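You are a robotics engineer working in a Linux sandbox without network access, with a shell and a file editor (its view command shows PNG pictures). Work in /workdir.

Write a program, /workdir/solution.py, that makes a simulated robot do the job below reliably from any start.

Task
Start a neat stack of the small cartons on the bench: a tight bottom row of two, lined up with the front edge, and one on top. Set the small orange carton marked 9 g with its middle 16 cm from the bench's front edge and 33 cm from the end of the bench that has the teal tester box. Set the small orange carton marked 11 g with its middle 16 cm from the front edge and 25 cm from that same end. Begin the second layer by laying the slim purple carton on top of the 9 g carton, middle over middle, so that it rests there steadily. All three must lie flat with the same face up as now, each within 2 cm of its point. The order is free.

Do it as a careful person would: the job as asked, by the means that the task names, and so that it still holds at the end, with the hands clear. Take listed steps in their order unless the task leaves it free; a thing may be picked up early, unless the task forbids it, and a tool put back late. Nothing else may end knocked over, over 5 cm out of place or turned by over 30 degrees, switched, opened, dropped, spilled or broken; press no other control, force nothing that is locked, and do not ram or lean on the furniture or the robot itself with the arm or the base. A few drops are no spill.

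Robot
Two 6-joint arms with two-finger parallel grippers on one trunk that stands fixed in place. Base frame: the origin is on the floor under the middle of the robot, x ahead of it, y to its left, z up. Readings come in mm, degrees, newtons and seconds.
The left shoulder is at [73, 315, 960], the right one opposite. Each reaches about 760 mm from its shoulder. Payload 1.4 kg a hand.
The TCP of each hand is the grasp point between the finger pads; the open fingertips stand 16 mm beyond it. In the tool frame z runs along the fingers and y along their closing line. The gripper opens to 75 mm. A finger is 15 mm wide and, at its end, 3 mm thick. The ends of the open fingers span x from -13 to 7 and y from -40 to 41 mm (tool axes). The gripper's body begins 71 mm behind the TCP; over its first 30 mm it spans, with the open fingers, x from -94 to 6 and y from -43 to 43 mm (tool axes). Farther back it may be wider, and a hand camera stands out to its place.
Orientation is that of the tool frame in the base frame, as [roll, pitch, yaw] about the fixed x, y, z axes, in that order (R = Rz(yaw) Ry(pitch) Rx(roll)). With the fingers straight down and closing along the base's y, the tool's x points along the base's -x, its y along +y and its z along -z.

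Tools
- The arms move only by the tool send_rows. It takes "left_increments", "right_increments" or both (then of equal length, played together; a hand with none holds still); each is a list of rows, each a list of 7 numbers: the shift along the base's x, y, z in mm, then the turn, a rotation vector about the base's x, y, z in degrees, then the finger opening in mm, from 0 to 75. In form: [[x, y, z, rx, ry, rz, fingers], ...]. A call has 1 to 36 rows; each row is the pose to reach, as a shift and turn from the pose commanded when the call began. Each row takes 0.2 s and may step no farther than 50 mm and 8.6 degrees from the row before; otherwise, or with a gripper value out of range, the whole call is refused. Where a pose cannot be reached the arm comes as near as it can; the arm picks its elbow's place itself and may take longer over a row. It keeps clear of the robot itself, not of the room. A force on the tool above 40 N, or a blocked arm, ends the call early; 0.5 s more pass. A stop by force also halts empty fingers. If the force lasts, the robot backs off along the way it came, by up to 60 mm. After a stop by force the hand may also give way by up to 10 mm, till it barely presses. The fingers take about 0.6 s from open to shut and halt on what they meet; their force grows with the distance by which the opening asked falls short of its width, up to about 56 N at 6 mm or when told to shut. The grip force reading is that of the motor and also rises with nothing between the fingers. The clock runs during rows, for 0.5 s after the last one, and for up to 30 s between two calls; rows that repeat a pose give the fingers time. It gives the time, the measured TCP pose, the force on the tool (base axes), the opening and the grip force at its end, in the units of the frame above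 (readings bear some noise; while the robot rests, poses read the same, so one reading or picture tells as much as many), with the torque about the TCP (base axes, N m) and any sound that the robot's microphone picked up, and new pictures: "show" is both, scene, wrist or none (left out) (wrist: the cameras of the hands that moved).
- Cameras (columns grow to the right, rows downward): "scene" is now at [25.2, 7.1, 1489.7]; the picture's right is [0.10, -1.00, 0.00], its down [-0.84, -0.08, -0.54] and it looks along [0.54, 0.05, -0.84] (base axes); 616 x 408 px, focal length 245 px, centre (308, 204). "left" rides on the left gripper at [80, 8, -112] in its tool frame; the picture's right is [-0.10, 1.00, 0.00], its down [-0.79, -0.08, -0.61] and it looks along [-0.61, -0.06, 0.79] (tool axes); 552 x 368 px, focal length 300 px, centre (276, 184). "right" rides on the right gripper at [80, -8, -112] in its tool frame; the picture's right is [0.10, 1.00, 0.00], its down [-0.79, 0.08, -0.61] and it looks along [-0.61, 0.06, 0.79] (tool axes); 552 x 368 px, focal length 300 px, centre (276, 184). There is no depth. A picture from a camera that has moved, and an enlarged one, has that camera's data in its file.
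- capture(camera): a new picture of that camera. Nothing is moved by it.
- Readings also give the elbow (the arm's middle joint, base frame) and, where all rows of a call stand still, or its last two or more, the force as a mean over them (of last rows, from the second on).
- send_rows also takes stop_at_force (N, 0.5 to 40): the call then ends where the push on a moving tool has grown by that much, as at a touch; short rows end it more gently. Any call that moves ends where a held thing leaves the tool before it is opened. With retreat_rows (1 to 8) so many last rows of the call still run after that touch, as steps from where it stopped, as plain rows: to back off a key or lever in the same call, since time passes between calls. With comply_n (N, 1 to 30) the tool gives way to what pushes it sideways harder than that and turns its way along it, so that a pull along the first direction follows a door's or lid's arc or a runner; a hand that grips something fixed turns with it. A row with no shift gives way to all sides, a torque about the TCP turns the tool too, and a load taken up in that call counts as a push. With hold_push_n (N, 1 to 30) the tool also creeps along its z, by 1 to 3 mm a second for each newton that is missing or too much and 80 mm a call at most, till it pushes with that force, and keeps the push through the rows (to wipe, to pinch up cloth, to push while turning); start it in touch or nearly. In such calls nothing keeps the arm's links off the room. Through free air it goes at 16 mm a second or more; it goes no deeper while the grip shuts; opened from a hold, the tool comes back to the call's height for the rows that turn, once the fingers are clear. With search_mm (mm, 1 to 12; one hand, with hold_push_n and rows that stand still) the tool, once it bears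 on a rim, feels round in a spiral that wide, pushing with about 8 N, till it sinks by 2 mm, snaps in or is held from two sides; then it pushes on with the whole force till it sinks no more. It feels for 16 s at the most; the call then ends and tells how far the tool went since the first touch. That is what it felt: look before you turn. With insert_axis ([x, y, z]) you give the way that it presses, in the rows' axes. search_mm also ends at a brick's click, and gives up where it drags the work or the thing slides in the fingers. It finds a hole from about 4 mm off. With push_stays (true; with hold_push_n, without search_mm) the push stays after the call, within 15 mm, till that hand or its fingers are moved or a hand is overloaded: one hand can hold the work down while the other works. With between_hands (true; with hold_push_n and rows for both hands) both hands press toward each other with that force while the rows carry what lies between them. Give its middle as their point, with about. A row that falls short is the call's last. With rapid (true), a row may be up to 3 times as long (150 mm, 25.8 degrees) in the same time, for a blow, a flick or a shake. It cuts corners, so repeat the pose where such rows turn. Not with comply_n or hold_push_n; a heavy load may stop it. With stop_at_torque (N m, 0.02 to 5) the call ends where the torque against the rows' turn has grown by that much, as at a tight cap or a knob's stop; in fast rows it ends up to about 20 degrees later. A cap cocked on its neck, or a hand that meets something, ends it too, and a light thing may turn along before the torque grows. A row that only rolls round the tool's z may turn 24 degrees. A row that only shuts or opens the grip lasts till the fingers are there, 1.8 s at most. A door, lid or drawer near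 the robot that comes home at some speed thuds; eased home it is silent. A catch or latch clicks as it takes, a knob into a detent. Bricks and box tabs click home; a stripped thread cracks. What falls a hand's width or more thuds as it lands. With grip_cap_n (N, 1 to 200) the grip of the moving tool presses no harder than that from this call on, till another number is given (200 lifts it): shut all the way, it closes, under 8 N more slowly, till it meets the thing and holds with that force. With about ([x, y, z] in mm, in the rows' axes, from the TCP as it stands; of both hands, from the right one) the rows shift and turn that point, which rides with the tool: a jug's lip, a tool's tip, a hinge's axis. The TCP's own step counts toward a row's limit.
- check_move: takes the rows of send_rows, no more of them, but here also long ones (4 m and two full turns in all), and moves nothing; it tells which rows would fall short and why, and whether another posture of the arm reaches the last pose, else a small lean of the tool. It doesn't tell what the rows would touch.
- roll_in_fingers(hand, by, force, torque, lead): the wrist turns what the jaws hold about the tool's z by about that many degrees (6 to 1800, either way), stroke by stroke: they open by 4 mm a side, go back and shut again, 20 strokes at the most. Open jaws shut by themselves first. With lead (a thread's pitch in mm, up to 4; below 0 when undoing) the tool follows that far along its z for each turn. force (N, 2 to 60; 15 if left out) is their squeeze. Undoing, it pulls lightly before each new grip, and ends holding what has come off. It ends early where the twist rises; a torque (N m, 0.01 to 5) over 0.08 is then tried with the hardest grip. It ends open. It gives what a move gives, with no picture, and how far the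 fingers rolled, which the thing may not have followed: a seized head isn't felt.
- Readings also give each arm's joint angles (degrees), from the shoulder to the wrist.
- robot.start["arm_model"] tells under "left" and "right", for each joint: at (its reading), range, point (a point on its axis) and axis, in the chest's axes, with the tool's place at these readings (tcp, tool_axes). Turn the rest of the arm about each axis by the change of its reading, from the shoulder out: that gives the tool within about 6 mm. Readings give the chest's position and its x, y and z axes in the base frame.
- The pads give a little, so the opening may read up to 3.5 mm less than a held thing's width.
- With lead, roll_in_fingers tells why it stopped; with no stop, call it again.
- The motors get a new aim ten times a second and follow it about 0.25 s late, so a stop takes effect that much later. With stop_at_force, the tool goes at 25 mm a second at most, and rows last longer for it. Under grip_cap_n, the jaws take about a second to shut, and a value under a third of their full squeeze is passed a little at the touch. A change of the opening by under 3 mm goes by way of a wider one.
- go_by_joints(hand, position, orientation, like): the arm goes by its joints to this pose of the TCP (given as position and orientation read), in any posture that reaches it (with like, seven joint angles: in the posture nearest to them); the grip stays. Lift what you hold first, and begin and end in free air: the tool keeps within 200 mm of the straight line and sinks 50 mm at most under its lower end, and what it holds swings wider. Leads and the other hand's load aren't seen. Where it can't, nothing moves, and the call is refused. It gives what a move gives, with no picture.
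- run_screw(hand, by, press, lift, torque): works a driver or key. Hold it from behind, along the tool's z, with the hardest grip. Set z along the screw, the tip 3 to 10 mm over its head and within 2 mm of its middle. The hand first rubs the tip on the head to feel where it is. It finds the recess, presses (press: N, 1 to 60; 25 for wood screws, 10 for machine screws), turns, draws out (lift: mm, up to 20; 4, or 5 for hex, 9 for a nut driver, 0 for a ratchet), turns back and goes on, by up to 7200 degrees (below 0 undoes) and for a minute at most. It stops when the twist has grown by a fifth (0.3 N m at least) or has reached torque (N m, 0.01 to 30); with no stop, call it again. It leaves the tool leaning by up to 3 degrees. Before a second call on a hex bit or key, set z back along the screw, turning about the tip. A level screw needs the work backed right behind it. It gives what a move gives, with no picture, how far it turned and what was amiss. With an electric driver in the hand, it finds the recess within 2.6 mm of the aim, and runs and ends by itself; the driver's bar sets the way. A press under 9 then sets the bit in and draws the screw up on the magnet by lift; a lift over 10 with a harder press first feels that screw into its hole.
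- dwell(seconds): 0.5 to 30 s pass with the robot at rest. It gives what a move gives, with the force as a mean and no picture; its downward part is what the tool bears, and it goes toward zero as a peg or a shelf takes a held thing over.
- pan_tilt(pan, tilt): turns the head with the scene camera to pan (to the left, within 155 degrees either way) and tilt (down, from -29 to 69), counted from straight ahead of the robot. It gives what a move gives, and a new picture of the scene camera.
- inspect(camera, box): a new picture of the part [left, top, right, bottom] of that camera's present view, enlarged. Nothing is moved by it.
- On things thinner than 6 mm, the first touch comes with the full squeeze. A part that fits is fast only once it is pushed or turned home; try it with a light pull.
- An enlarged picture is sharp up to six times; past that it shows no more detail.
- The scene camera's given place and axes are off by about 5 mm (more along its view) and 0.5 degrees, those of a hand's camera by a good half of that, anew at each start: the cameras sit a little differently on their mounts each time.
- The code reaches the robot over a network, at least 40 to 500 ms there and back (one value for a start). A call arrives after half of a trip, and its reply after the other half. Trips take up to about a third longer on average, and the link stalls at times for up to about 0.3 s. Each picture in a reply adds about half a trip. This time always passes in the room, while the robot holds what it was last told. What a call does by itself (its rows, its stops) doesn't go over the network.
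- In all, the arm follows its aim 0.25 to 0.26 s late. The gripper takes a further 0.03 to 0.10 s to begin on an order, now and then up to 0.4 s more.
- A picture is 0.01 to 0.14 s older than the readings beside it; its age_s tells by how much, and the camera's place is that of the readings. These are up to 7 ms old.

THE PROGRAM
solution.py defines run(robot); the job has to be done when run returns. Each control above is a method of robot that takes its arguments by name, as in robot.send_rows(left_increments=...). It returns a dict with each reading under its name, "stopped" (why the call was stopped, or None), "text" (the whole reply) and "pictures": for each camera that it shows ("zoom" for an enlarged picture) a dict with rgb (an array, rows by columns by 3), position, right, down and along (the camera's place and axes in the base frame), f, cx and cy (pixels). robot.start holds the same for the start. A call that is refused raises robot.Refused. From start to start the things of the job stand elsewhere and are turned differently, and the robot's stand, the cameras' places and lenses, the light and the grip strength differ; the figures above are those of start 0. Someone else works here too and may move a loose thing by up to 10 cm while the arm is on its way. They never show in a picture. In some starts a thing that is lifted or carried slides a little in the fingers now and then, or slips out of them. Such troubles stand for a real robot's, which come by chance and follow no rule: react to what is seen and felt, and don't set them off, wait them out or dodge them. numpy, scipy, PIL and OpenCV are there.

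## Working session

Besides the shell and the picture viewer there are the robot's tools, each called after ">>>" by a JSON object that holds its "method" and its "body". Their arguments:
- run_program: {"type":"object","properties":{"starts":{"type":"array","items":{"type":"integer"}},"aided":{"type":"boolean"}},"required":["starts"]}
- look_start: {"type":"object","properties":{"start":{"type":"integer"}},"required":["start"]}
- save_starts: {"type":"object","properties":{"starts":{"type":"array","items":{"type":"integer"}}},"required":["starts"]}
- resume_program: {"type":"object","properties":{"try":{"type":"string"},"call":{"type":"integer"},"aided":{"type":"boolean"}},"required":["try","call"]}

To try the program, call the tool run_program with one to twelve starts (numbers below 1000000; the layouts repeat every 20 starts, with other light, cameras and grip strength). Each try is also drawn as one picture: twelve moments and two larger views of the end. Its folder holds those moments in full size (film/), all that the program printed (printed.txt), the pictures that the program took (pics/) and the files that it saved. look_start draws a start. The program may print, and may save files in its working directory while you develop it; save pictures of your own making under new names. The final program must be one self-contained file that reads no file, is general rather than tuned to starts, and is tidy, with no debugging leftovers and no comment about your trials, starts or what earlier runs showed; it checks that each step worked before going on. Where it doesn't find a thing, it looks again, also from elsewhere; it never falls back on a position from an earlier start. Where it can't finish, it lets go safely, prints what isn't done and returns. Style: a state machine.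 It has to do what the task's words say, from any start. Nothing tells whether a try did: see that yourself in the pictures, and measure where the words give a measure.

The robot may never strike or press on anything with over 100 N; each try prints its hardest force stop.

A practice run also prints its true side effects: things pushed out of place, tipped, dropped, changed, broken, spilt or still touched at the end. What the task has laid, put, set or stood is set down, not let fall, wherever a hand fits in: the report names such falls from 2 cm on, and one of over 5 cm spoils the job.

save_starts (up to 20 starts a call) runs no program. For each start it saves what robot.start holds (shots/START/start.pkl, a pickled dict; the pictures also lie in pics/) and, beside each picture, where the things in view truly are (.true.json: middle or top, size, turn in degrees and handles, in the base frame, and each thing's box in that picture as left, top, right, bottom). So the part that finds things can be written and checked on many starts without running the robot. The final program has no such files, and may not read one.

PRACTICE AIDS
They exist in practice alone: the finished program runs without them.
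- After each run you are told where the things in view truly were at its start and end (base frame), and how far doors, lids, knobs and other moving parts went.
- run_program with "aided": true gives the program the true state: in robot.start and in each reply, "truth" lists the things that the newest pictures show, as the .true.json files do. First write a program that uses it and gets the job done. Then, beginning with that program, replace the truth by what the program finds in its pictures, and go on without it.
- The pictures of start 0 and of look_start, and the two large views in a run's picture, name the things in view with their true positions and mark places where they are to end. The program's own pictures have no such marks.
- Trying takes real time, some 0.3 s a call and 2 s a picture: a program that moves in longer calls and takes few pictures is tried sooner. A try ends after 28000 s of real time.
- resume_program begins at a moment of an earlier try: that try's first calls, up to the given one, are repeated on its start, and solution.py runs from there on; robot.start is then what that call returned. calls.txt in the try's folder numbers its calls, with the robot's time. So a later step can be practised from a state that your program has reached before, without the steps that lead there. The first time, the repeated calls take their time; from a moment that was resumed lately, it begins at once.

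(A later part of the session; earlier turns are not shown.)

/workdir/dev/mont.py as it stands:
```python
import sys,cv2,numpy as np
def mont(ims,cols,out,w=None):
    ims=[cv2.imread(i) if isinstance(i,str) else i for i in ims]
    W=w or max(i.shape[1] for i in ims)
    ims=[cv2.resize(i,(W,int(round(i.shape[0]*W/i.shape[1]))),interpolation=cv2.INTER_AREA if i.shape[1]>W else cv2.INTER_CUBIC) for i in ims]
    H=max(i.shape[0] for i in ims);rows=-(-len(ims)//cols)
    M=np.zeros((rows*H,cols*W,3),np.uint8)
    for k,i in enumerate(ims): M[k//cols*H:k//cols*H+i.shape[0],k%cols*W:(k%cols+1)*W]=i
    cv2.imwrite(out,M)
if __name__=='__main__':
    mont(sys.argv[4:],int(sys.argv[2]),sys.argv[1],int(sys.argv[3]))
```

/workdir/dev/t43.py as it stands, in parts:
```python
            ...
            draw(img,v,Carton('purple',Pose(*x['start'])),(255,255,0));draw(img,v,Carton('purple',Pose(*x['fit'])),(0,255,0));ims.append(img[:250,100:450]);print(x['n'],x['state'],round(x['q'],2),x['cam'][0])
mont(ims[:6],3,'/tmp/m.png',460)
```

>>> {"method": "run_program", "body": {"starts": [1010,1011,1012,1013,1014,1015,1016,1017,1018,1019], "aided": false}}

```text
start 1010: the program ran to its end; ended at 185 s after 90 calls; force stops 0; side effects: none; picture: runs/023_start1010/film.png
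truly, at the start (base frame, mm): 9 g roller box middle [444.0, 174.0, 811.0], turned 180.0 degrees; 11 g roller box middle [408.0, -135.0, 811.0], turned 180.0 degrees; 12 mm spark plug box middle [553.0, -14.0, 811.0], turned 180.0 degrees; sundries drawer middle [493.0, 18.0, 679.0], slid to 0.0 (shut 0.0, open 330.0); blackened bulb middle [700.0, -98.0, 832.0], turned 180.0 degrees; indicator bulb middle [700.0, -63.0, 832.0], turned 180.0 degrees; bulb rack middle [700.0, -81.0, 812.0], turned 180.0 degrees; indicator bulb middle [700.0, -28.0, 832.0], turned 180.0 degrees
truly, at the end (base frame, mm): 9 g roller box middle [457.0, 28.0, 811.0], turned 89.0 degrees; bench top top [700.0, 500.0, 800.0], turned 180.0 degrees; 11 g roller box middle [458.0, -53.0, 811.0], turned -90.0 degrees; 12 mm spark plug box middle [456.0, 28.0, 833.0], turned -90.0 degrees
truly, parts that move: sundries drawer slides from 0 (shut) to 330 (open) mm: 0 at the start, 0 to 0 on the way, 0 at the end; plugs drawer slides from 0 (shut) to 330 (open) mm: 0 at the start, 0 to 0 on the way, 0 at the end; tester power switch turns from -12 (shut) to 12 (open) degrees: -12 at the start, -12 to -12 on the way, -12 at the end; test button slides from 0 (shut) to 4 (open) mm: -0 at the start, -0 to -0 on the way, -0 at the end
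Done: the three cartons are stacked.

start 1011: the program ran to its end; ended at 162 s after 87 calls; force stops 0; side effects: none; picture: runs/023_start1011/film.png
truly, at the start (base frame, mm): 9 g roller box middle [435.0, 212.0, 811.0], turned 180.0 degrees; bench top top [700.0, 450.0, 800.0], turned 180.0 degrees; 11 g roller box middle [448.0, -190.0, 811.0], turned 180.0 degrees; 12 mm spark plug box middle [556.0, -99.0, 811.0], turned 180.0 degrees; plugs drawer middle [493.0, 450.0, 679.0], slid to 0.0 (shut 0.0, open 330.0); sundries drawer middle [493.0, -32.0, 679.0], slid to 0.0 (shut 0.0, open 330.0); blackened bulb middle [700.0, -182.0, 832.0], turned 180.0 degrees; indicator bulb middle [700.0, -147.0, 832.0], turned 180.0 degrees; indicator bulb middle [700.0, -112.0, 832.0], turned 180.0 degrees; bulb rack middle [700.0, -165.0, 812.0], turned 180.0 degrees
truly, at the end (base frame, mm): 9 g roller box middle [459.0, -19.0, 811.0], turned 90.0 degrees; bench top top [700.0, 450.0, 800.0], turned 180.0 degrees; 11 g roller box middle [460.0, -99.0, 811.0], turned -90.0 degrees; 12 mm spark plug box middle [458.0, -21.0, 833.0], turned -89.0 degrees
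truly, parts that move: plugs drawer slides from 0 (shut) to 330 (open) mm: 0 at the start, 0 to 0 on the way, 0 at the end; sundries drawer slides from 0 (shut) to 330 (open) mm: 0 at the start, 0 to 0 on the way, 0 at the end; tester power switch turns from -12 (shut) to 12 (open) degrees: -12 at the start, -12 to -12 on the way, -12 at the end; test button slides from 0 (shut) to 4 (open) mm: -0 at the start, -0 to -0 on the way, -0 at the end
Done: the three cartons are stacked.

start 1012: the program ran to its end; ended at 303 s after 153 calls; force stops 0; side effects: none; picture: runs/023_start1012/film.png
truly, at the start (base frame, mm): 9 g roller box middle [447.0, 167.0, 811.0], turned 180.0 degrees; bench top top [700.0, 500.0, 800.0], turned 180.0 degrees; 11 g roller box middle [460.0, -215.0, 811.0], turned 180.0 degrees; 12 mm spark plug box middle [595.0, -103.0, 811.0], turned 180.0 degrees; sundries drawer middle [493.0, 18.0, 679.0], slid to 0.0 (shut 0.0, open 330.0); plugs drawer middle [493.0, 500.0, 679.0], slid to 0.0 (shut 0.0, open 330.0); indicator bulb middle [700.0, -107.0, 832.0], turned 180.0 degrees; indicator bulb middle [700.0, -72.0, 832.0], turned 180.0 degrees; bulb rack middle [700.0, -125.0, 812.0], turned 180.0 degrees
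truly, at the end (base frame, mm): 9 g roller box middle [457.0, 29.0, 811.0], turned 90.0 degrees; bench top top [700.0, 500.0, 800.0], turned 180.0 degrees; 11 g roller box middle [459.0, -50.0, 811.0], turned -90.0 degrees; 12 mm spark plug box middle [457.0, 27.0, 833.0], turned -89.0 degrees
truly, parts that move: sundries drawer slides from 0 (shut) to 330 (open) mm: 0 at the start, 0 to 0 on the way, 0 at the end; plugs drawer slides from 0 (shut) to 330 (open) mm: 0 at the start, 0 to 0 on the way, 0 at the end; test button slides from 0 (shut) to 4 (open) mm: -0 at the start, -0 to -0 on the way, -0 at the end; tester power switch turns from -12 (shut) to 12 (open) degrees: -12 at the start, -12 to -12 on the way, -12 at the end
The 9 g carton slipped out of the fingers.
The 9 g carton slipped out of the fingers.
The purple carton slipped out of the fingers.
Done: the three cartons are stacked.

start 1013: the program ran to its end; ended at 179 s after 104 calls; force stops 0; side effects: none; picture: runs/023_start1013/film.png
truly, at the start (base frame, mm): 9 g roller box middle [399.0, 144.0, 811.0], turned 180.0 degrees; bench top top [650.0, 500.0, 800.0], turned 180.0 degrees; 11 g roller box middle [394.0, -239.0, 811.0], turned 180.0 degrees; 12 mm spark plug box middle [426.0, -184.0, 811.0], turned 180.0 degrees; indicator bulb middle [650.0, -220.0, 832.0], turned 180.0 degrees; indicator bulb middle [650.0, -185.0, 832.0], turned 180.0 degrees; blackened bulb middle [650.0, -255.0, 832.0], turned 180.0 degrees; bulb rack middle [650.0, -239.0, 812.0], turned 180.0 degrees; plugs drawer middle [443.0, 500.0, 679.0], slid to 0.0 (shut 0.0, open 330.0); sundries drawer middle [443.0, 18.0, 679.0], slid to 0.0 (shut 0.0, open 330.0); 743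 drive belt pack middle [662.0, 511.0, 811.0], turned -83.0 degrees
truly, at the end (base frame, mm): 9 g roller box middle [409.0, 28.0, 811.0], turned 89.0 degrees; bench top top [650.0, 500.0, 800.0], turned 180.0 degrees; 11 g roller box middle [408.0, -50.0, 811.0], turned -89.0 degrees; 12 mm spark plug box middle [407.0, 28.0, 833.0], turned -90.0 degrees; plugs drawer middle [443.0, 500.0, 679.0], slid to 0.0 (shut 0.0, open 330.0)
truly, parts that move: plugs drawer slides from 0 (shut) to 330 (open) mm: 0 at the start, 0 to 0 on the way, 0 at the end; sundries drawer slides from 0 (shut) to 330 (open) mm: 0 at the start, 0 to 0 on the way, 0 at the end; test button slides from 0 (shut) to 4 (open) mm: -0 at the start, -0 to -0 on the way, -0 at the end; tester power switch turns from -12 (shut) to 12 (open) degrees: -12 at the start, -12 to -12 on the way, -12 at the end
The 9 g carton could not be gripped where it was seen; looking again.
Done: the three cartons are stacked.

start 1014: the program ran to its end; ended at 165 s after 94 calls; force stops 0; side effects: none; picture: runs/023_start1014/film.png
truly, at the start (base frame, mm): 9 g roller box middle [492.0, 159.0, 811.0], turned 180.0 degrees; bench top top [750.0, 500.0, 800.0], turned 180.0 degrees; 11 g roller box middle [512.0, -140.0, 811.0], turned 180.0 degrees; 12 mm spark plug box middle [630.0, -6.0, 811.0], turned 180.0 degrees
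truly, at the end (base frame, mm): 9 g roller box middle [508.0, 25.0, 811.0], turned 90.0 degrees; bench top top [750.0, 500.0, 800.0], turned 180.0 degrees; 11 g roller box middle [509.0, -53.0, 811.0], turned -90.0 degrees; 12 mm spark plug box middle [508.0, 26.0, 833.0], turned 90.0 degrees
truly, parts that move: sundries drawer slides from 0 (shut) to 330 (open) mm: 0 at the start, 0 to 0 on the way, 0 at the end; tester power switch turns from -12 (shut) to 12 (open) degrees: -12 at the start, -12 to -12 on the way, -12 at the end; plugs drawer slides from 0 (shut) to 330 (open) mm: 0 at the start, 0 to 0 on the way, 0 at the end; test button slides from 0 (shut) to 4 (open) mm: -0 at the start, -0 to -0 on the way, -0 at the end
Done: the three cartons are stacked.

start 1015: the program ran to its end; ended at 221 s after 127 calls; force stops 0; side effects: none; picture: runs/023_start1015/film.png
truly, at the start (base frame, mm): 9 g roller box middle [432.0, 318.0, 811.0], turned -180.0 degrees; bench top top [700.0, 500.0, 800.0], turned -180.0 degrees; 11 g roller box middle [443.0, -123.0, 811.0], turned -180.0 degrees; 12 mm spark plug box middle [574.0, -19.0, 811.0], turned -180.0 degrees; sundries drawer middle [493.0, 19.0, 679.0], slid to 0.0 (shut 0.0, open 330.0); plugs drawer middle [493.0, 500.0, 679.0], slid to 0.0 (shut 0.0, open 330.0)
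truly, at the end (base frame, mm): 9 g roller box middle [459.0, 29.0, 811.0], turned 90.0 degrees; bench top top [700.0, 500.0, 800.0], turned -180.0 degrees; 11 g roller box middle [458.0, -50.0, 811.0], turned -90.0 degrees; 12 mm spark plug box middle [459.0, 29.0, 833.0], turned -89.0 degrees
truly, parts that move: sundries drawer slides from 0 (shut) to 330 (open) mm: 0 at the start, 0 to 0 on the way, 0 at the end; plugs drawer slides from 0 (shut) to 330 (open) mm: 0 at the start, 0 to 0 on the way, 0 at the end; tester power switch turns from -12 (shut) to 12 (open) degrees: -12 at the start, -12 to -12 on the way, -12 at the end; test button slides from 0 (shut) to 4 (open) mm: -0 at the start, -0 to -0 on the way, -0 at the end
The 11 g carton could not be gripped where it was seen; looking again.
The purple carton slipped out of the fingers.
Done: the three cartons are stacked.

start 1016: the program ran to its end; ended at 189 s after 96 calls; force stops 0; side effects: none; picture: runs/023_start1016/film.png
truly, at the start (base frame, mm): 9 g roller box middle [503.0, 242.0, 811.0], turned 180.0 degrees; bench top top [750.0, 550.0, 800.0], turned 180.0 degrees; 11 g roller box middle [529.0, -82.0, 811.0], turned 180.0 degrees; 12 mm spark plug box middle [608.0, 2.0, 811.0], turned 180.0 degrees; sundries drawer middle [543.0, 68.0, 679.0], slid to 0.0 (shut 0.0, open 330.0); plugs drawer middle [543.0, 550.0, 679.0], slid to 0.0 (shut 0.0, open 330.0)
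truly, at the end (base frame, mm): 9 g roller box middle [507.0, 75.0, 811.0], turned 90.0 degrees; bench top top [750.0, 550.0, 800.0], turned 180.0 degrees; 11 g roller box middle [508.0, -1.0, 811.0], turned -89.0 degrees; 12 mm spark plug box middle [508.0, 72.0, 833.0], turned 90.0 degrees
truly, parts that move: sundries drawer slides from 0 (shut) to 330 (open) mm: 0 at the start, 0 to 0 on the way, 0 at the end; plugs drawer slides from 0 (shut) to 330 (open) mm: 0 at the start, 0 to 0 on the way, 0 at the end; tester power switch turns from -12 (shut) to 12 (open) degrees: -12 at the start, -12 to -12 on the way, -12 at the end; test button slides from 0 (shut) to 4 (open) mm: -0 at the start, -0 to -0 on the way, -0 at the end
Done: the three cartons are stacked.

start 1017: the program ran to its end; ended at 184 s after 100 calls; force stops 0; side effects: none; picture: runs/023_start1017/film.png
truly, at the start (base frame, mm): 9 g roller box middle [436.0, 42.0, 811.0], turned 180.0 degrees; bench top top [700.0, 450.0, 800.0], turned 180.0 degrees; 11 g roller box middle [416.0, -298.0, 811.0], turned 180.0 degrees; 12 mm spark plug box middle [469.0, -234.0, 811.0], turned 180.0 degrees; plugs drawer middle [493.0, 450.0, 679.0], slid to 0.0 (shut 0.0, open 330.0); blackened bulb middle [700.0, -309.0, 832.0], turned 180.0 degrees; indicator bulb middle [700.0, -274.0, 832.0], turned 180.0 degrees; bulb rack middle [700.0, -292.0, 812.0], turned 180.0 degrees; sundries drawer middle [493.0, -32.0, 679.0], slid to 0.0 (shut 0.0, open 330.0); 743 drive belt pack middle [712.0, 461.0, 811.0], turned -83.0 degrees
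truly, at the end (base frame, mm): 9 g roller box middle [458.0, -22.0, 811.0], turned -91.0 degrees; bench top top [700.0, 450.0, 800.0], turned 180.0 degrees; 11 g roller box middle [457.0, -100.0, 811.0], turned -90.0 degrees; 12 mm spark plug box middle [459.0, -23.0, 833.0], turned -90.0 degrees
truly, parts that move: plugs drawer slides from 0 (shut) to 330 (open) mm: 0 at the start, 0 to 0 on the way, 0 at the end; sundries drawer slides from 0 (shut) to 330 (open) mm: 0 at the start, 0 to 0 on the way, 0 at the end
The purple carton could not be gripped where it was seen; looking again.
Done: the three cartons are stacked.

start 1018: the program ran to its end; ended at 176 s after 106 calls; force stops 0; side effects: none; picture: runs/023_start1018/film.png
truly, at the start (base frame, mm): 9 g roller box middle [374.0, 161.0, 811.0], turned 180.0 degrees; bench top top [650.0, 450.0, 800.0], turned 180.0 degrees; 11 g roller box middle [355.0, -170.0, 811.0], turned 180.0 degrees; 12 mm spark plug box middle [509.0, -104.0, 811.0], turned 180.0 degrees; plugs drawer middle [443.0, 450.0, 679.0], slid to 0.0 (shut 0.0, open 330.0); sundries drawer middle [443.0, -32.0, 679.0], slid to 0.0 (shut 0.0, open 330.0); indicator bulb middle [650.0, -148.0, 832.0], turned 180.0 degrees; blackened bulb middle [650.0, -183.0, 832.0], turned 180.0 degrees; indicator bulb middle [650.0, -113.0, 832.0], turned 180.0 degrees; bulb rack middle [650.0, -167.0, 812.0], turned 180.0 degrees; 743 drive belt pack middle [662.0, 461.0, 811.0], turned -83.0 degrees; 815 drive belt pack middle [648.0, 610.0, 811.0], turned -94.0 degrees
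truly, at the end (base frame, mm): 9 g roller box middle [410.0, -19.0, 811.0], turned 90.0 degrees; bench top top [650.0, 450.0, 800.0], turned 180.0 degrees; 11 g roller box middle [409.0, -100.0, 811.0], turned -90.0 degrees; 12 mm spark plug box middle [409.0, -19.0, 833.0], turned -90.0 degrees; plugs drawer middle [443.0, 450.0, 679.0], slid to 0.0 (shut 0.0, open 330.0)
truly, parts that move: plugs drawer slides from 0 (shut) to 330 (open) mm: 0 at the start, 0 to 0 on the way, 0 at the end; sundries drawer slides from 0 (shut) to 330 (open) mm: 0 at the start, 0 to 0 on the way, 0 at the end; tester power switch turns from -12 (shut) to 12 (open) degrees: -12 at the start, -12 to -12 on the way, -12 at the end
The 9 g carton could not be gripped where it was seen; looking again.
Done: the three cartons are stacked.

start 1019: the program ran to its end; ended at 196 s after 98 calls; force stops 0; side effects: none; picture: runs/023_start1019/film.png
truly, at the start (base frame, mm): 9 g roller box middle [456.0, 176.0, 811.0], turned 180.0 degrees; bench top top [700.0, 500.0, 800.0], turned 180.0 degrees; 11 g roller box middle [462.0, -132.0, 811.0], turned 180.0 degrees; 12 mm spark plug box middle [566.0, -62.0, 811.0], turned 180.0 degrees; sundries drawer middle [493.0, 18.0, 679.0], slid to 0.0 (shut 0.0, open 330.0); plugs drawer middle [493.0, 500.0, 679.0], slid to 0.0 (shut 0.0, open 330.0); blackened bulb middle [700.0, -126.0, 832.0], turned 180.0 degrees; indicator bulb middle [700.0, -91.0, 832.0], turned 180.0 degrees; indicator bulb middle [700.0, -56.0, 832.0], turned 180.0 degrees; bulb rack middle [700.0, -109.0, 812.0], turned 180.0 degrees
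truly, at the end (base frame, mm): 9 g roller box middle [461.0, 29.0, 811.0], turned 89.0 degrees; bench top top [700.0, 500.0, 800.0], turned 180.0 degrees; 11 g roller box middle [458.0, -51.0, 811.0], turned -90.0 degrees; 12 mm spark plug box middle [460.0, 28.0, 833.0], turned -89.0 degrees
truly, parts that move: sundries drawer slides from 0 (shut) to 330 (open) mm: 0 at the start, 0 to 0 on the way, 0 at the end; plugs drawer slides from 0 (shut) to 330 (open) mm: 0 at the start, 0 to 0 on the way, 0 at the end; tester power switch turns from -12 (shut) to 12 (open) degrees: -12 at the start, -12 to -12 on the way, -12 at the end; test button slides from 0 (shut) to 4 (open) mm: -0 at the start, -0 to -0 on the way, -0 at the end
Done: the three cartons are stacked.
```

>>> {"method": "run_program", "body": {"starts": [1020,1021,1022,1023,1024,1025,1026,1027,1028,1029], "aided": false}}

```text
start 1020: the program ran to its end; ended at 214 s after 124 calls; force stops 0; side effects: none; picture: runs/024_start1020/film.png
truly, at the start (base frame, mm): 9 g roller box middle [452.0, 423.0, 811.0], turned 180.0 degrees; 11 g roller box middle [426.0, -72.0, 811.0], turned 180.0 degrees; 12 mm spark plug box middle [594.0, 64.0, 811.0], turned 180.0 degrees; sundries drawer middle [493.0, 68.0, 679.0], slid to 0.0 (shut 0.0, open 330.0); plugs drawer middle [493.0, 550.0, 679.0], slid to 0.0 (shut 0.0, open 330.0); microfibre cloth middle [740.0, 289.0, 805.0]
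truly, at the end (base frame, mm): 9 g roller box middle [457.0, 77.0, 811.0], turned 90.0 degrees; bench top top [700.0, 550.0, 800.0], turned 180.0 degrees; 11 g roller box middle [458.0, -2.0, 811.0], turned -90.0 degrees; 12 mm spark plug box middle [456.0, 75.0, 833.0], turned 91.0 degrees
truly, parts that move: sundries drawer slides from 0 (shut) to 330 (open) mm: 0 at the start, 0 to 0 on the way, 0 at the end; plugs drawer slides from 0 (shut) to 330 (open) mm: 0 at the start, 0 to 0 on the way, 0 at the end; test button slides from 0 (shut) to 4 (open) mm: -0 at the start, -0 to -0 on the way, -0 at the end
The 11 g carton could not be gripped where it was seen; looking again.
The 11 g carton slipped out of the fingers.
Done: the three cartons are stacked.

start 1021: the program ran to its end; ended at 224 s after 121 calls; force stops 0; side effects: none; picture: runs/024_start1021/film.png
truly, at the start (base frame, mm): 9 g roller box middle [490.0, 137.0, 811.0], turned 180.0 degrees; bench top top [750.0, 500.0, 800.0], turned 180.0 degrees; 11 g roller box middle [507.0, -173.0, 811.0], turned 180.0 degrees; 12 mm spark plug box middle [638.0, -127.0, 811.0], turned 180.0 degrees; plugs drawer middle [543.0, 500.0, 679.0], slid to 0.0 (shut 0.0, open 330.0); sundries drawer middle [543.0, 18.0, 679.0], slid to 0.0 (shut 0.0, open 330.0)
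truly, at the end (base frame, mm): 9 g roller box middle [507.0, 30.0, 811.0], turned 91.0 degrees; bench top top [750.0, 500.0, 800.0], turned 180.0 degrees; 11 g roller box middle [509.0, -51.0, 811.0], turned -91.0 degrees; 12 mm spark plug box middle [505.0, 31.0, 833.0], turned -89.0 degrees
truly, parts that move: plugs drawer slides from 0 (shut) to 330 (open) mm: 0 at the start, 0 to 0 on the way, 0 at the end; sundries drawer slides from 0 (shut) to 330 (open) mm: 0 at the start, 0 to 0 on the way, 0 at the end; tester power switch turns from -12 (shut) to 12 (open) degrees: -12 at the start, -12 to -12 on the way, -12 at the end; test button slides from 0 (shut) to 4 (open) mm: -0 at the start, -0 to -0 on the way, -0 at the end
The 11 g carton slipped out of the fingers.
The 9 g carton could not be gripped where it was seen; looking again.
Done: the three cartons are stacked.

start 1022: the program ran to its end; ended at 175 s after 93 calls; force stops 0; side effects: none; picture: runs/024_start1022/film.png
truly, at the start (base frame, mm): 9 g roller box middle [446.0, 184.0, 811.0], turned 180.0 degrees; bench top top [700.0, 500.0, 800.0], turned 180.0 degrees; 11 g roller box middle [463.0, -234.0, 811.0], turned 180.0 degrees; 12 mm spark plug box middle [542.0, -136.0, 811.0], turned 180.0 degrees; plugs drawer middle [493.0, 500.0, 679.0], slid to 0.0 (shut 0.0, open 330.0); sundries drawer middle [493.0, 18.0, 679.0], slid to 0.0 (shut 0.0, open 330.0); blackened bulb middle [700.0, -151.0, 832.0], turned 180.0 degrees; indicator bulb middle [700.0, -81.0, 832.0], turned 180.0 degrees
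truly, at the end (base frame, mm): 9 g roller box middle [459.0, 30.0, 811.0], turned 90.0 degrees; bench top top [700.0, 500.0, 800.0], turned 180.0 degrees; 11 g roller box middle [458.0, -51.0, 811.0], turned -90.0 degrees; 12 mm spark plug box middle [459.0, 30.0, 833.0], turned -90.0 degrees
truly, parts that move: plugs drawer slides from 0 (shut) to 330 (open) mm: 0 at the start, 0 to 0 on the way, 0 at the end; sundries drawer slides from 0 (shut) to 330 (open) mm: 0 at the start, 0 to 0 on the way, 0 at the end; test button slides from 0 (shut) to 4 (open) mm: -0 at the start, -0 to -0 on the way, -0 at the end
Done: the three cartons are stacked.

start 1023: the program ran to its end; ended at 197 s after 93 calls; force stops 0; side effects: none; picture: runs/024_start1023/film.png
truly, at the start (base frame, mm): 9 g roller box middle [397.0, 228.0, 811.0], turned 180.0 degrees; bench top top [650.0, 450.0, 800.0], turned 180.0 degrees; 11 g roller box middle [401.0, -215.0, 811.0], turned 180.0 degrees; 12 mm spark plug box middle [519.0, -141.0, 811.0], turned 180.0 degrees; sundries drawer middle [443.0, -32.0, 679.0], slid to 0.0 (shut 0.0, open 330.0); plugs drawer middle [443.0, 450.0, 679.0], slid to 0.0 (shut 0.0, open 330.0); indicator bulb middle [650.0, -140.0, 832.0], turned 180.0 degrees; indicator bulb middle [650.0, -175.0, 832.0], turned 180.0 degrees; blackened bulb middle [650.0, -210.0, 832.0], turned 180.0 degrees; bulb rack middle [650.0, -194.0, 812.0], turned 180.0 degrees; 743 drive belt pack middle [662.0, 461.0, 811.0], turned -83.0 degrees; 815 drive belt pack middle [648.0, 610.0, 811.0], turned -94.0 degrees
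truly, at the end (base frame, mm): 9 g roller box middle [408.0, -24.0, 811.0], turned 90.0 degrees; bench top top [650.0, 450.0, 800.0], turned 180.0 degrees; 11 g roller box middle [407.0, -100.0, 811.0], turned -90.0 degrees; 12 mm spark plug box middle [407.0, -26.0, 833.0], turned -91.0 degrees; plugs drawer middle [443.0, 450.0, 679.0], slid to 0.0 (shut 0.0, open 330.0)
truly, parts that move: sundries drawer slides from 0 (shut) to 330 (open) mm: 0 at the start, 0 to 0 on the way, 0 at the end; plugs drawer slides from 0 (shut) to 330 (open) mm: 0 at the start, 0 to 0 on the way, 0 at the end; tester power switch turns from -12 (shut) to 12 (open) degrees: -12 at the start, -12 to -12 on the way, -12 at the end
Done: the three cartons are stacked.

start 1024: the program ran to its end; ended at 195 s after 100 calls; force stops 0; side effects: none; picture: runs/024_start1024/film.png
truly, at the start (base frame, mm): 9 g roller box middle [439.0, 220.0, 811.0], turned 180.0 degrees; bench top top [700.0, 500.0, 800.0], turned 180.0 degrees; 11 g roller box middle [436.0, -152.0, 811.0], turned 180.0 degrees; 12 mm spark plug box middle [548.0, -51.0, 811.0], turned 180.0 degrees; plugs drawer middle [493.0, 500.0, 679.0], slid to 0.0 (shut 0.0, open 330.0); sundries drawer middle [493.0, 18.0, 679.0], slid to 0.0 (shut 0.0, open 330.0)
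truly, at the end (base frame, mm): 9 g roller box middle [456.0, 26.0, 811.0], turned 90.0 degrees; bench top top [700.0, 500.0, 800.0], turned 180.0 degrees; 11 g roller box middle [457.0, -51.0, 811.0], turned -90.0 degrees; 12 mm spark plug box middle [453.0, 25.0, 833.0], turned -91.0 degrees
truly, parts that move: plugs drawer slides from 0 (shut) to 330 (open) mm: 0 at the start, 0 to 0 on the way, 0 at the end; sundries drawer slides from 0 (shut) to 330 (open) mm: 0 at the start, 0 to 0 on the way, 0 at the end; tester power switch turns from -12 (shut) to 12 (open) degrees: -12 at the start, -12 to -12 on the way, -12 at the end; test button slides from 0 (shut) to 4 (open) mm: -0 at the start, -0 to -0 on the way, -0 at the end
The 9 g carton could not be gripped where it was seen; looking again.
Done: the three cartons are stacked.

start 1025: the program ran to its end; ended at 159 s after 88 calls; force stops 0; side effects: none; picture: runs/024_start1025/film.png
truly, at the start (base frame, mm): 9 g roller box middle [456.0, 215.0, 811.0], turned 180.0 degrees; bench top top [700.0, 500.0, 800.0], turned 180.0 degrees; 11 g roller box middle [474.0, -150.0, 811.0], turned 180.0 degrees; 12 mm spark plug box middle [567.0, -58.0, 811.0], turned 180.0 degrees; plugs drawer middle [493.0, 500.0, 679.0], slid to 0.0 (shut 0.0, open 330.0); sundries drawer middle [493.0, 18.0, 679.0], slid to 0.0 (shut 0.0, open 330.0); blackened bulb middle [700.0, -141.0, 832.0], turned 180.0 degrees; indicator bulb middle [700.0, -106.0, 832.0], turned 180.0 degrees; indicator bulb middle [700.0, -71.0, 832.0], turned 180.0 degrees; bulb rack middle [700.0, -124.0, 812.0], turned 180.0 degrees
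truly, at the end (base frame, mm): 9 g roller box middle [456.0, 31.0, 811.0], turned 89.0 degrees; bench top top [700.0, 500.0, 800.0], turned 180.0 degrees; 11 g roller box middle [459.0, -49.0, 811.0], turned -90.0 degrees; 12 mm spark plug box middle [456.0, 32.0, 833.0], turned -90.0 degrees
truly, parts that move: plugs drawer slides from 0 (shut) to 330 (open) mm: 0 at the start, 0 to 0 on the way, 0 at the end; sundries drawer slides from 0 (shut) to 330 (open) mm: 0 at the start, 0 to 0 on the way, 0 at the end; tester power switch turns from -12 (shut) to 12 (open) degrees: -12 at the start, -12 to -12 on the way, -12 at the end; test button slides from 0 (shut) to 4 (open) mm: -0 at the start, -0 to -0 on the way, -0 at the end
Done: the three cartons are stacked.

start 1026: the program ran to its end; ended at 223 s after 129 calls; force stops 0; side effects: none; picture: runs/024_start1026/film.png
truly, at the start (base frame, mm): 9 g roller box middle [436.0, 194.0, 811.0], turned 180.0 degrees; bench top top [700.0, 450.0, 800.0], turned 180.0 degrees; 11 g roller box middle [445.0, -220.0, 811.0], turned 180.0 degrees; 12 mm spark plug box middle [537.0, -171.0, 811.0], turned 180.0 degrees; plugs drawer middle [493.0, 450.0, 679.0], slid to 0.0 (shut 0.0, open 330.0); sundries drawer middle [493.0, -32.0, 679.0], slid to 0.0 (shut 0.0, open 330.0); indicator bulb middle [700.0, -133.0, 832.0], turned 180.0 degrees; bulb rack middle [700.0, -186.0, 812.0], turned 180.0 degrees
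truly, at the end (base frame, mm): 9 g roller box middle [456.0, -24.0, 811.0], turned 90.0 degrees; bench top top [700.0, 450.0, 800.0], turned 180.0 degrees; 11 g roller box middle [459.0, -101.0, 811.0], turned -89.0 degrees; 12 mm spark plug box middle [453.0, -26.0, 833.0], turned -90.0 degrees
truly, parts that move: plugs drawer slides from 0 (shut) to 330 (open) mm: 0 at the start, 0 to 0 on the way, 0 at the end; sundries drawer slides from 0 (shut) to 330 (open) mm: 0 at the start, 0 to 0 on the way, 0 at the end; tester power switch turns from -12 (shut) to 12 (open) degrees: -12 at the start, -12 to -12 on the way, -12 at the end; test button slides from 0 (shut) to 4 (open) mm: -0 at the start, -0 to -0 on the way, -0 at the end
The purple carton slipped out of the fingers.
The purple carton slipped out of the fingers.
Done: the three cartons are stacked.

start 1027: the program ran to its end; ended at 195 s after 94 calls; force stops 0; side effects: none; picture: runs/024_start1027/film.png
truly, at the start (base frame, mm): 9 g roller box middle [371.0, 276.0, 811.0], turned 180.0 degrees; bench top top [650.0, 500.0, 800.0], turned 180.0 degrees; 11 g roller box middle [356.0, -112.0, 811.0], turned 180.0 degrees; 12 mm spark plug box middle [503.0, -21.0, 811.0], turned 180.0 degrees; sundries drawer middle [443.0, 18.0, 679.0], slid to 0.0 (shut 0.0, open 330.0); plugs drawer middle [443.0, 500.0, 679.0], slid to 0.0 (shut 0.0, open 330.0); indicator bulb middle [650.0, -64.0, 832.0], turned 180.0 degrees; bulb rack middle [650.0, -118.0, 812.0], turned 180.0 degrees
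truly, at the end (base frame, mm): 9 g roller box middle [407.0, 26.0, 811.0], turned 90.0 degrees; bench top top [650.0, 500.0, 800.0], turned 180.0 degrees; 11 g roller box middle [407.0, -52.0, 811.0], turned -90.0 degrees; 12 mm spark plug box middle [405.0, 26.0, 833.0], turned 90.0 degrees; plugs drawer middle [443.0, 500.0, 679.0], slid to 0.0 (shut 0.0, open 330.0)
truly, parts that move: sundries drawer slides from 0 (shut) to 330 (open) mm: 0 at the start, 0 to 0 on the way, 0 at the end; plugs drawer slides from 0 (shut) to 330 (open) mm: 0 at the start, 0 to 0 on the way, 0 at the end; tester power switch turns from -12 (shut) to 12 (open) degrees: -12 at the start, -12 to -12 on the way, -12 at the end
Done: the three cartons are stacked.

start 1028: the program ran to its end; ended at 173 s after 102 calls; force stops 0; side effects: none; picture: runs/024_start1028/film.png
truly, at the start (base frame, mm): 9 g roller box middle [512.0, 162.0, 811.0], turned 180.0 degrees; bench top top [750.0, 550.0, 800.0], turned 180.0 degrees; 11 g roller box middle [472.0, -103.0, 811.0], turned 180.0 degrees; 12 mm spark plug box middle [658.0, -81.0, 811.0], turned 180.0 degrees; sundries drawer middle [543.0, 68.0, 679.0], slid to 0.0 (shut 0.0, open 330.0); plugs drawer middle [543.0, 550.0, 679.0], slid to 0.0 (shut 0.0, open 330.0)
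truly, at the end (base frame, mm): 9 g roller box middle [507.0, 74.0, 811.0], turned 90.0 degrees; bench top top [750.0, 550.0, 800.0], turned 180.0 degrees; 11 g roller box middle [507.0, -3.0, 811.0], turned -90.0 degrees; 12 mm spark plug box middle [504.0, 74.0, 833.0], turned -90.0 degrees
truly, parts that move: sundries drawer slides from 0 (shut) to 330 (open) mm: 0 at the start, 0 to 0 on the way, 0 at the end; plugs drawer slides from 0 (shut) to 330 (open) mm: 0 at the start, 0 to 0 on the way, 0 at the end; tester power switch turns from -12 (shut) to 12 (open) degrees: -12 at the start, -12 to -12 on the way, -12 at the end; test button slides from 0 (shut) to 4 (open) mm: -0 at the start, -0 to -0 on the way, -0 at the end
The 9 g carton could not be gripped where it was seen; looking again.
Done: the three cartons are stacked.

start 1029: the program ran to its end; ended at 197 s after 96 calls; force stops 0; side effects: none; picture: runs/024_start1029/film.png
truly, at the start (base frame, mm): 9 g roller box middle [452.0, 140.0, 811.0], turned 180.0 degrees; bench top top [700.0, 500.0, 800.0], turned 180.0 degrees; 11 g roller box middle [435.0, -224.0, 811.0], turned 180.0 degrees; 12 mm spark plug box middle [568.0, -132.0, 811.0], turned 180.0 degrees; plugs drawer middle [493.0, 500.0, 679.0], slid to 0.0 (shut 0.0, open 330.0); blackened bulb middle [700.0, -165.0, 832.0], turned 180.0 degrees; indicator bulb middle [700.0, -130.0, 832.0], turned 180.0 degrees; indicator bulb middle [700.0, -95.0, 832.0], turned 180.0 degrees; bulb rack middle [700.0, -148.0, 812.0], turned 180.0 degrees; sundries drawer middle [493.0, 18.0, 679.0], slid to 0.0 (shut 0.0, open 330.0)
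truly, at the end (base frame, mm): 9 g roller box middle [458.0, 27.0, 811.0], turned 90.0 degrees; bench top top [700.0, 500.0, 800.0], turned 180.0 degrees; 11 g roller box middle [457.0, -51.0, 811.0], turned -90.0 degrees; 12 mm spark plug box middle [457.0, 26.0, 833.0], turned -90.0 degrees
truly, parts that move: plugs drawer slides from 0 (shut) to 330 (open) mm: 0 at the start, 0 to 0 on the way, 0 at the end; sundries drawer slides from 0 (shut) to 330 (open) mm: 0 at the start, 0 to 0 on the way, 0 at the end; tester power switch turns from -12 (shut) to 12 (open) degrees: -12 at the start, -12 to -12 on the way, -12 at the end; test button slides from 0 (shut) to 4 (open) mm: -0 at the start, -0 to -0 on the way, -0 at the end
Done: the three cartons are stacked.
```

```bash
cd /workdir/dev; python3 - <<'E'
import glob,cv2,numpy as np
from mont import mont
ims=[]
for d in sorted(glob.glob('../runs/02[34]_start10*')):
    fs=sorted(glob.glob(d+'/pics/*.png'));i=max(n for n,f in enumerate(fs) if f.endswith('scene.png'))
    im=cv2.imread(fs[i+1]);h,w=im.shape[:2]
    im=np.ascontiguousarray(im[h//2-h//3:h//2+h//3,w//2-w//4:w//2+int(w*.42)])
    cv2.putText(im,d[-4:],(6,30),0,1,(0,0,0),2);ims.append(im)
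mont(ims,4,'/tmp/m.png',340)
E
grep -c slipped ../runs/02[34]_start10*/printed.txt | awk -F: '{s+=$2; n+=($2>0)} END {print "slips",s,"in",n}'; grep -c "could not" ../runs/02[34]_start10*/printed.txt | awk -F: '{s+=$2; n+=($2>0)} END {print "given up",s,"in",n}'; md5sum ../solution.py ../runs/024_start1029/solution.py ../runs/023_start1010/solution.py
```

```text
slips 8 in 5
given up 8 in 8
92d4591c0ba268e75bb7d84dc4310819  ../solution.py
92d4591c0ba268e75bb7d84dc4310819  ../runs/024_start1029/solution.py
92d4591c0ba268e75bb7d84dc4310819  ../runs/023_start1010/solution.py
```

View /tmp/m.png

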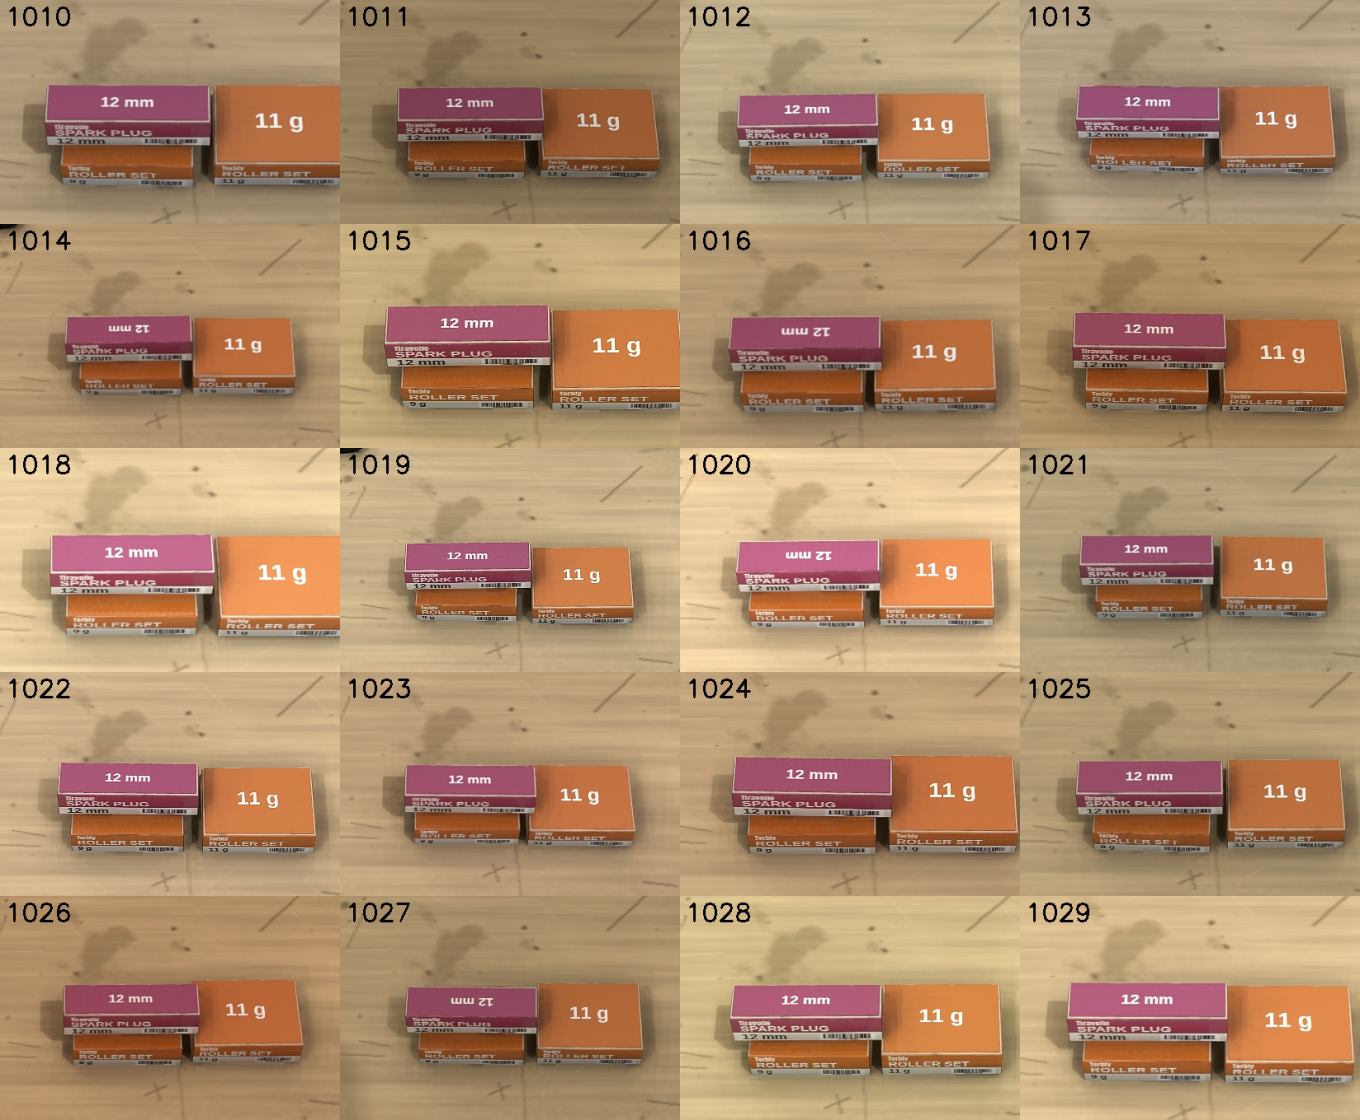

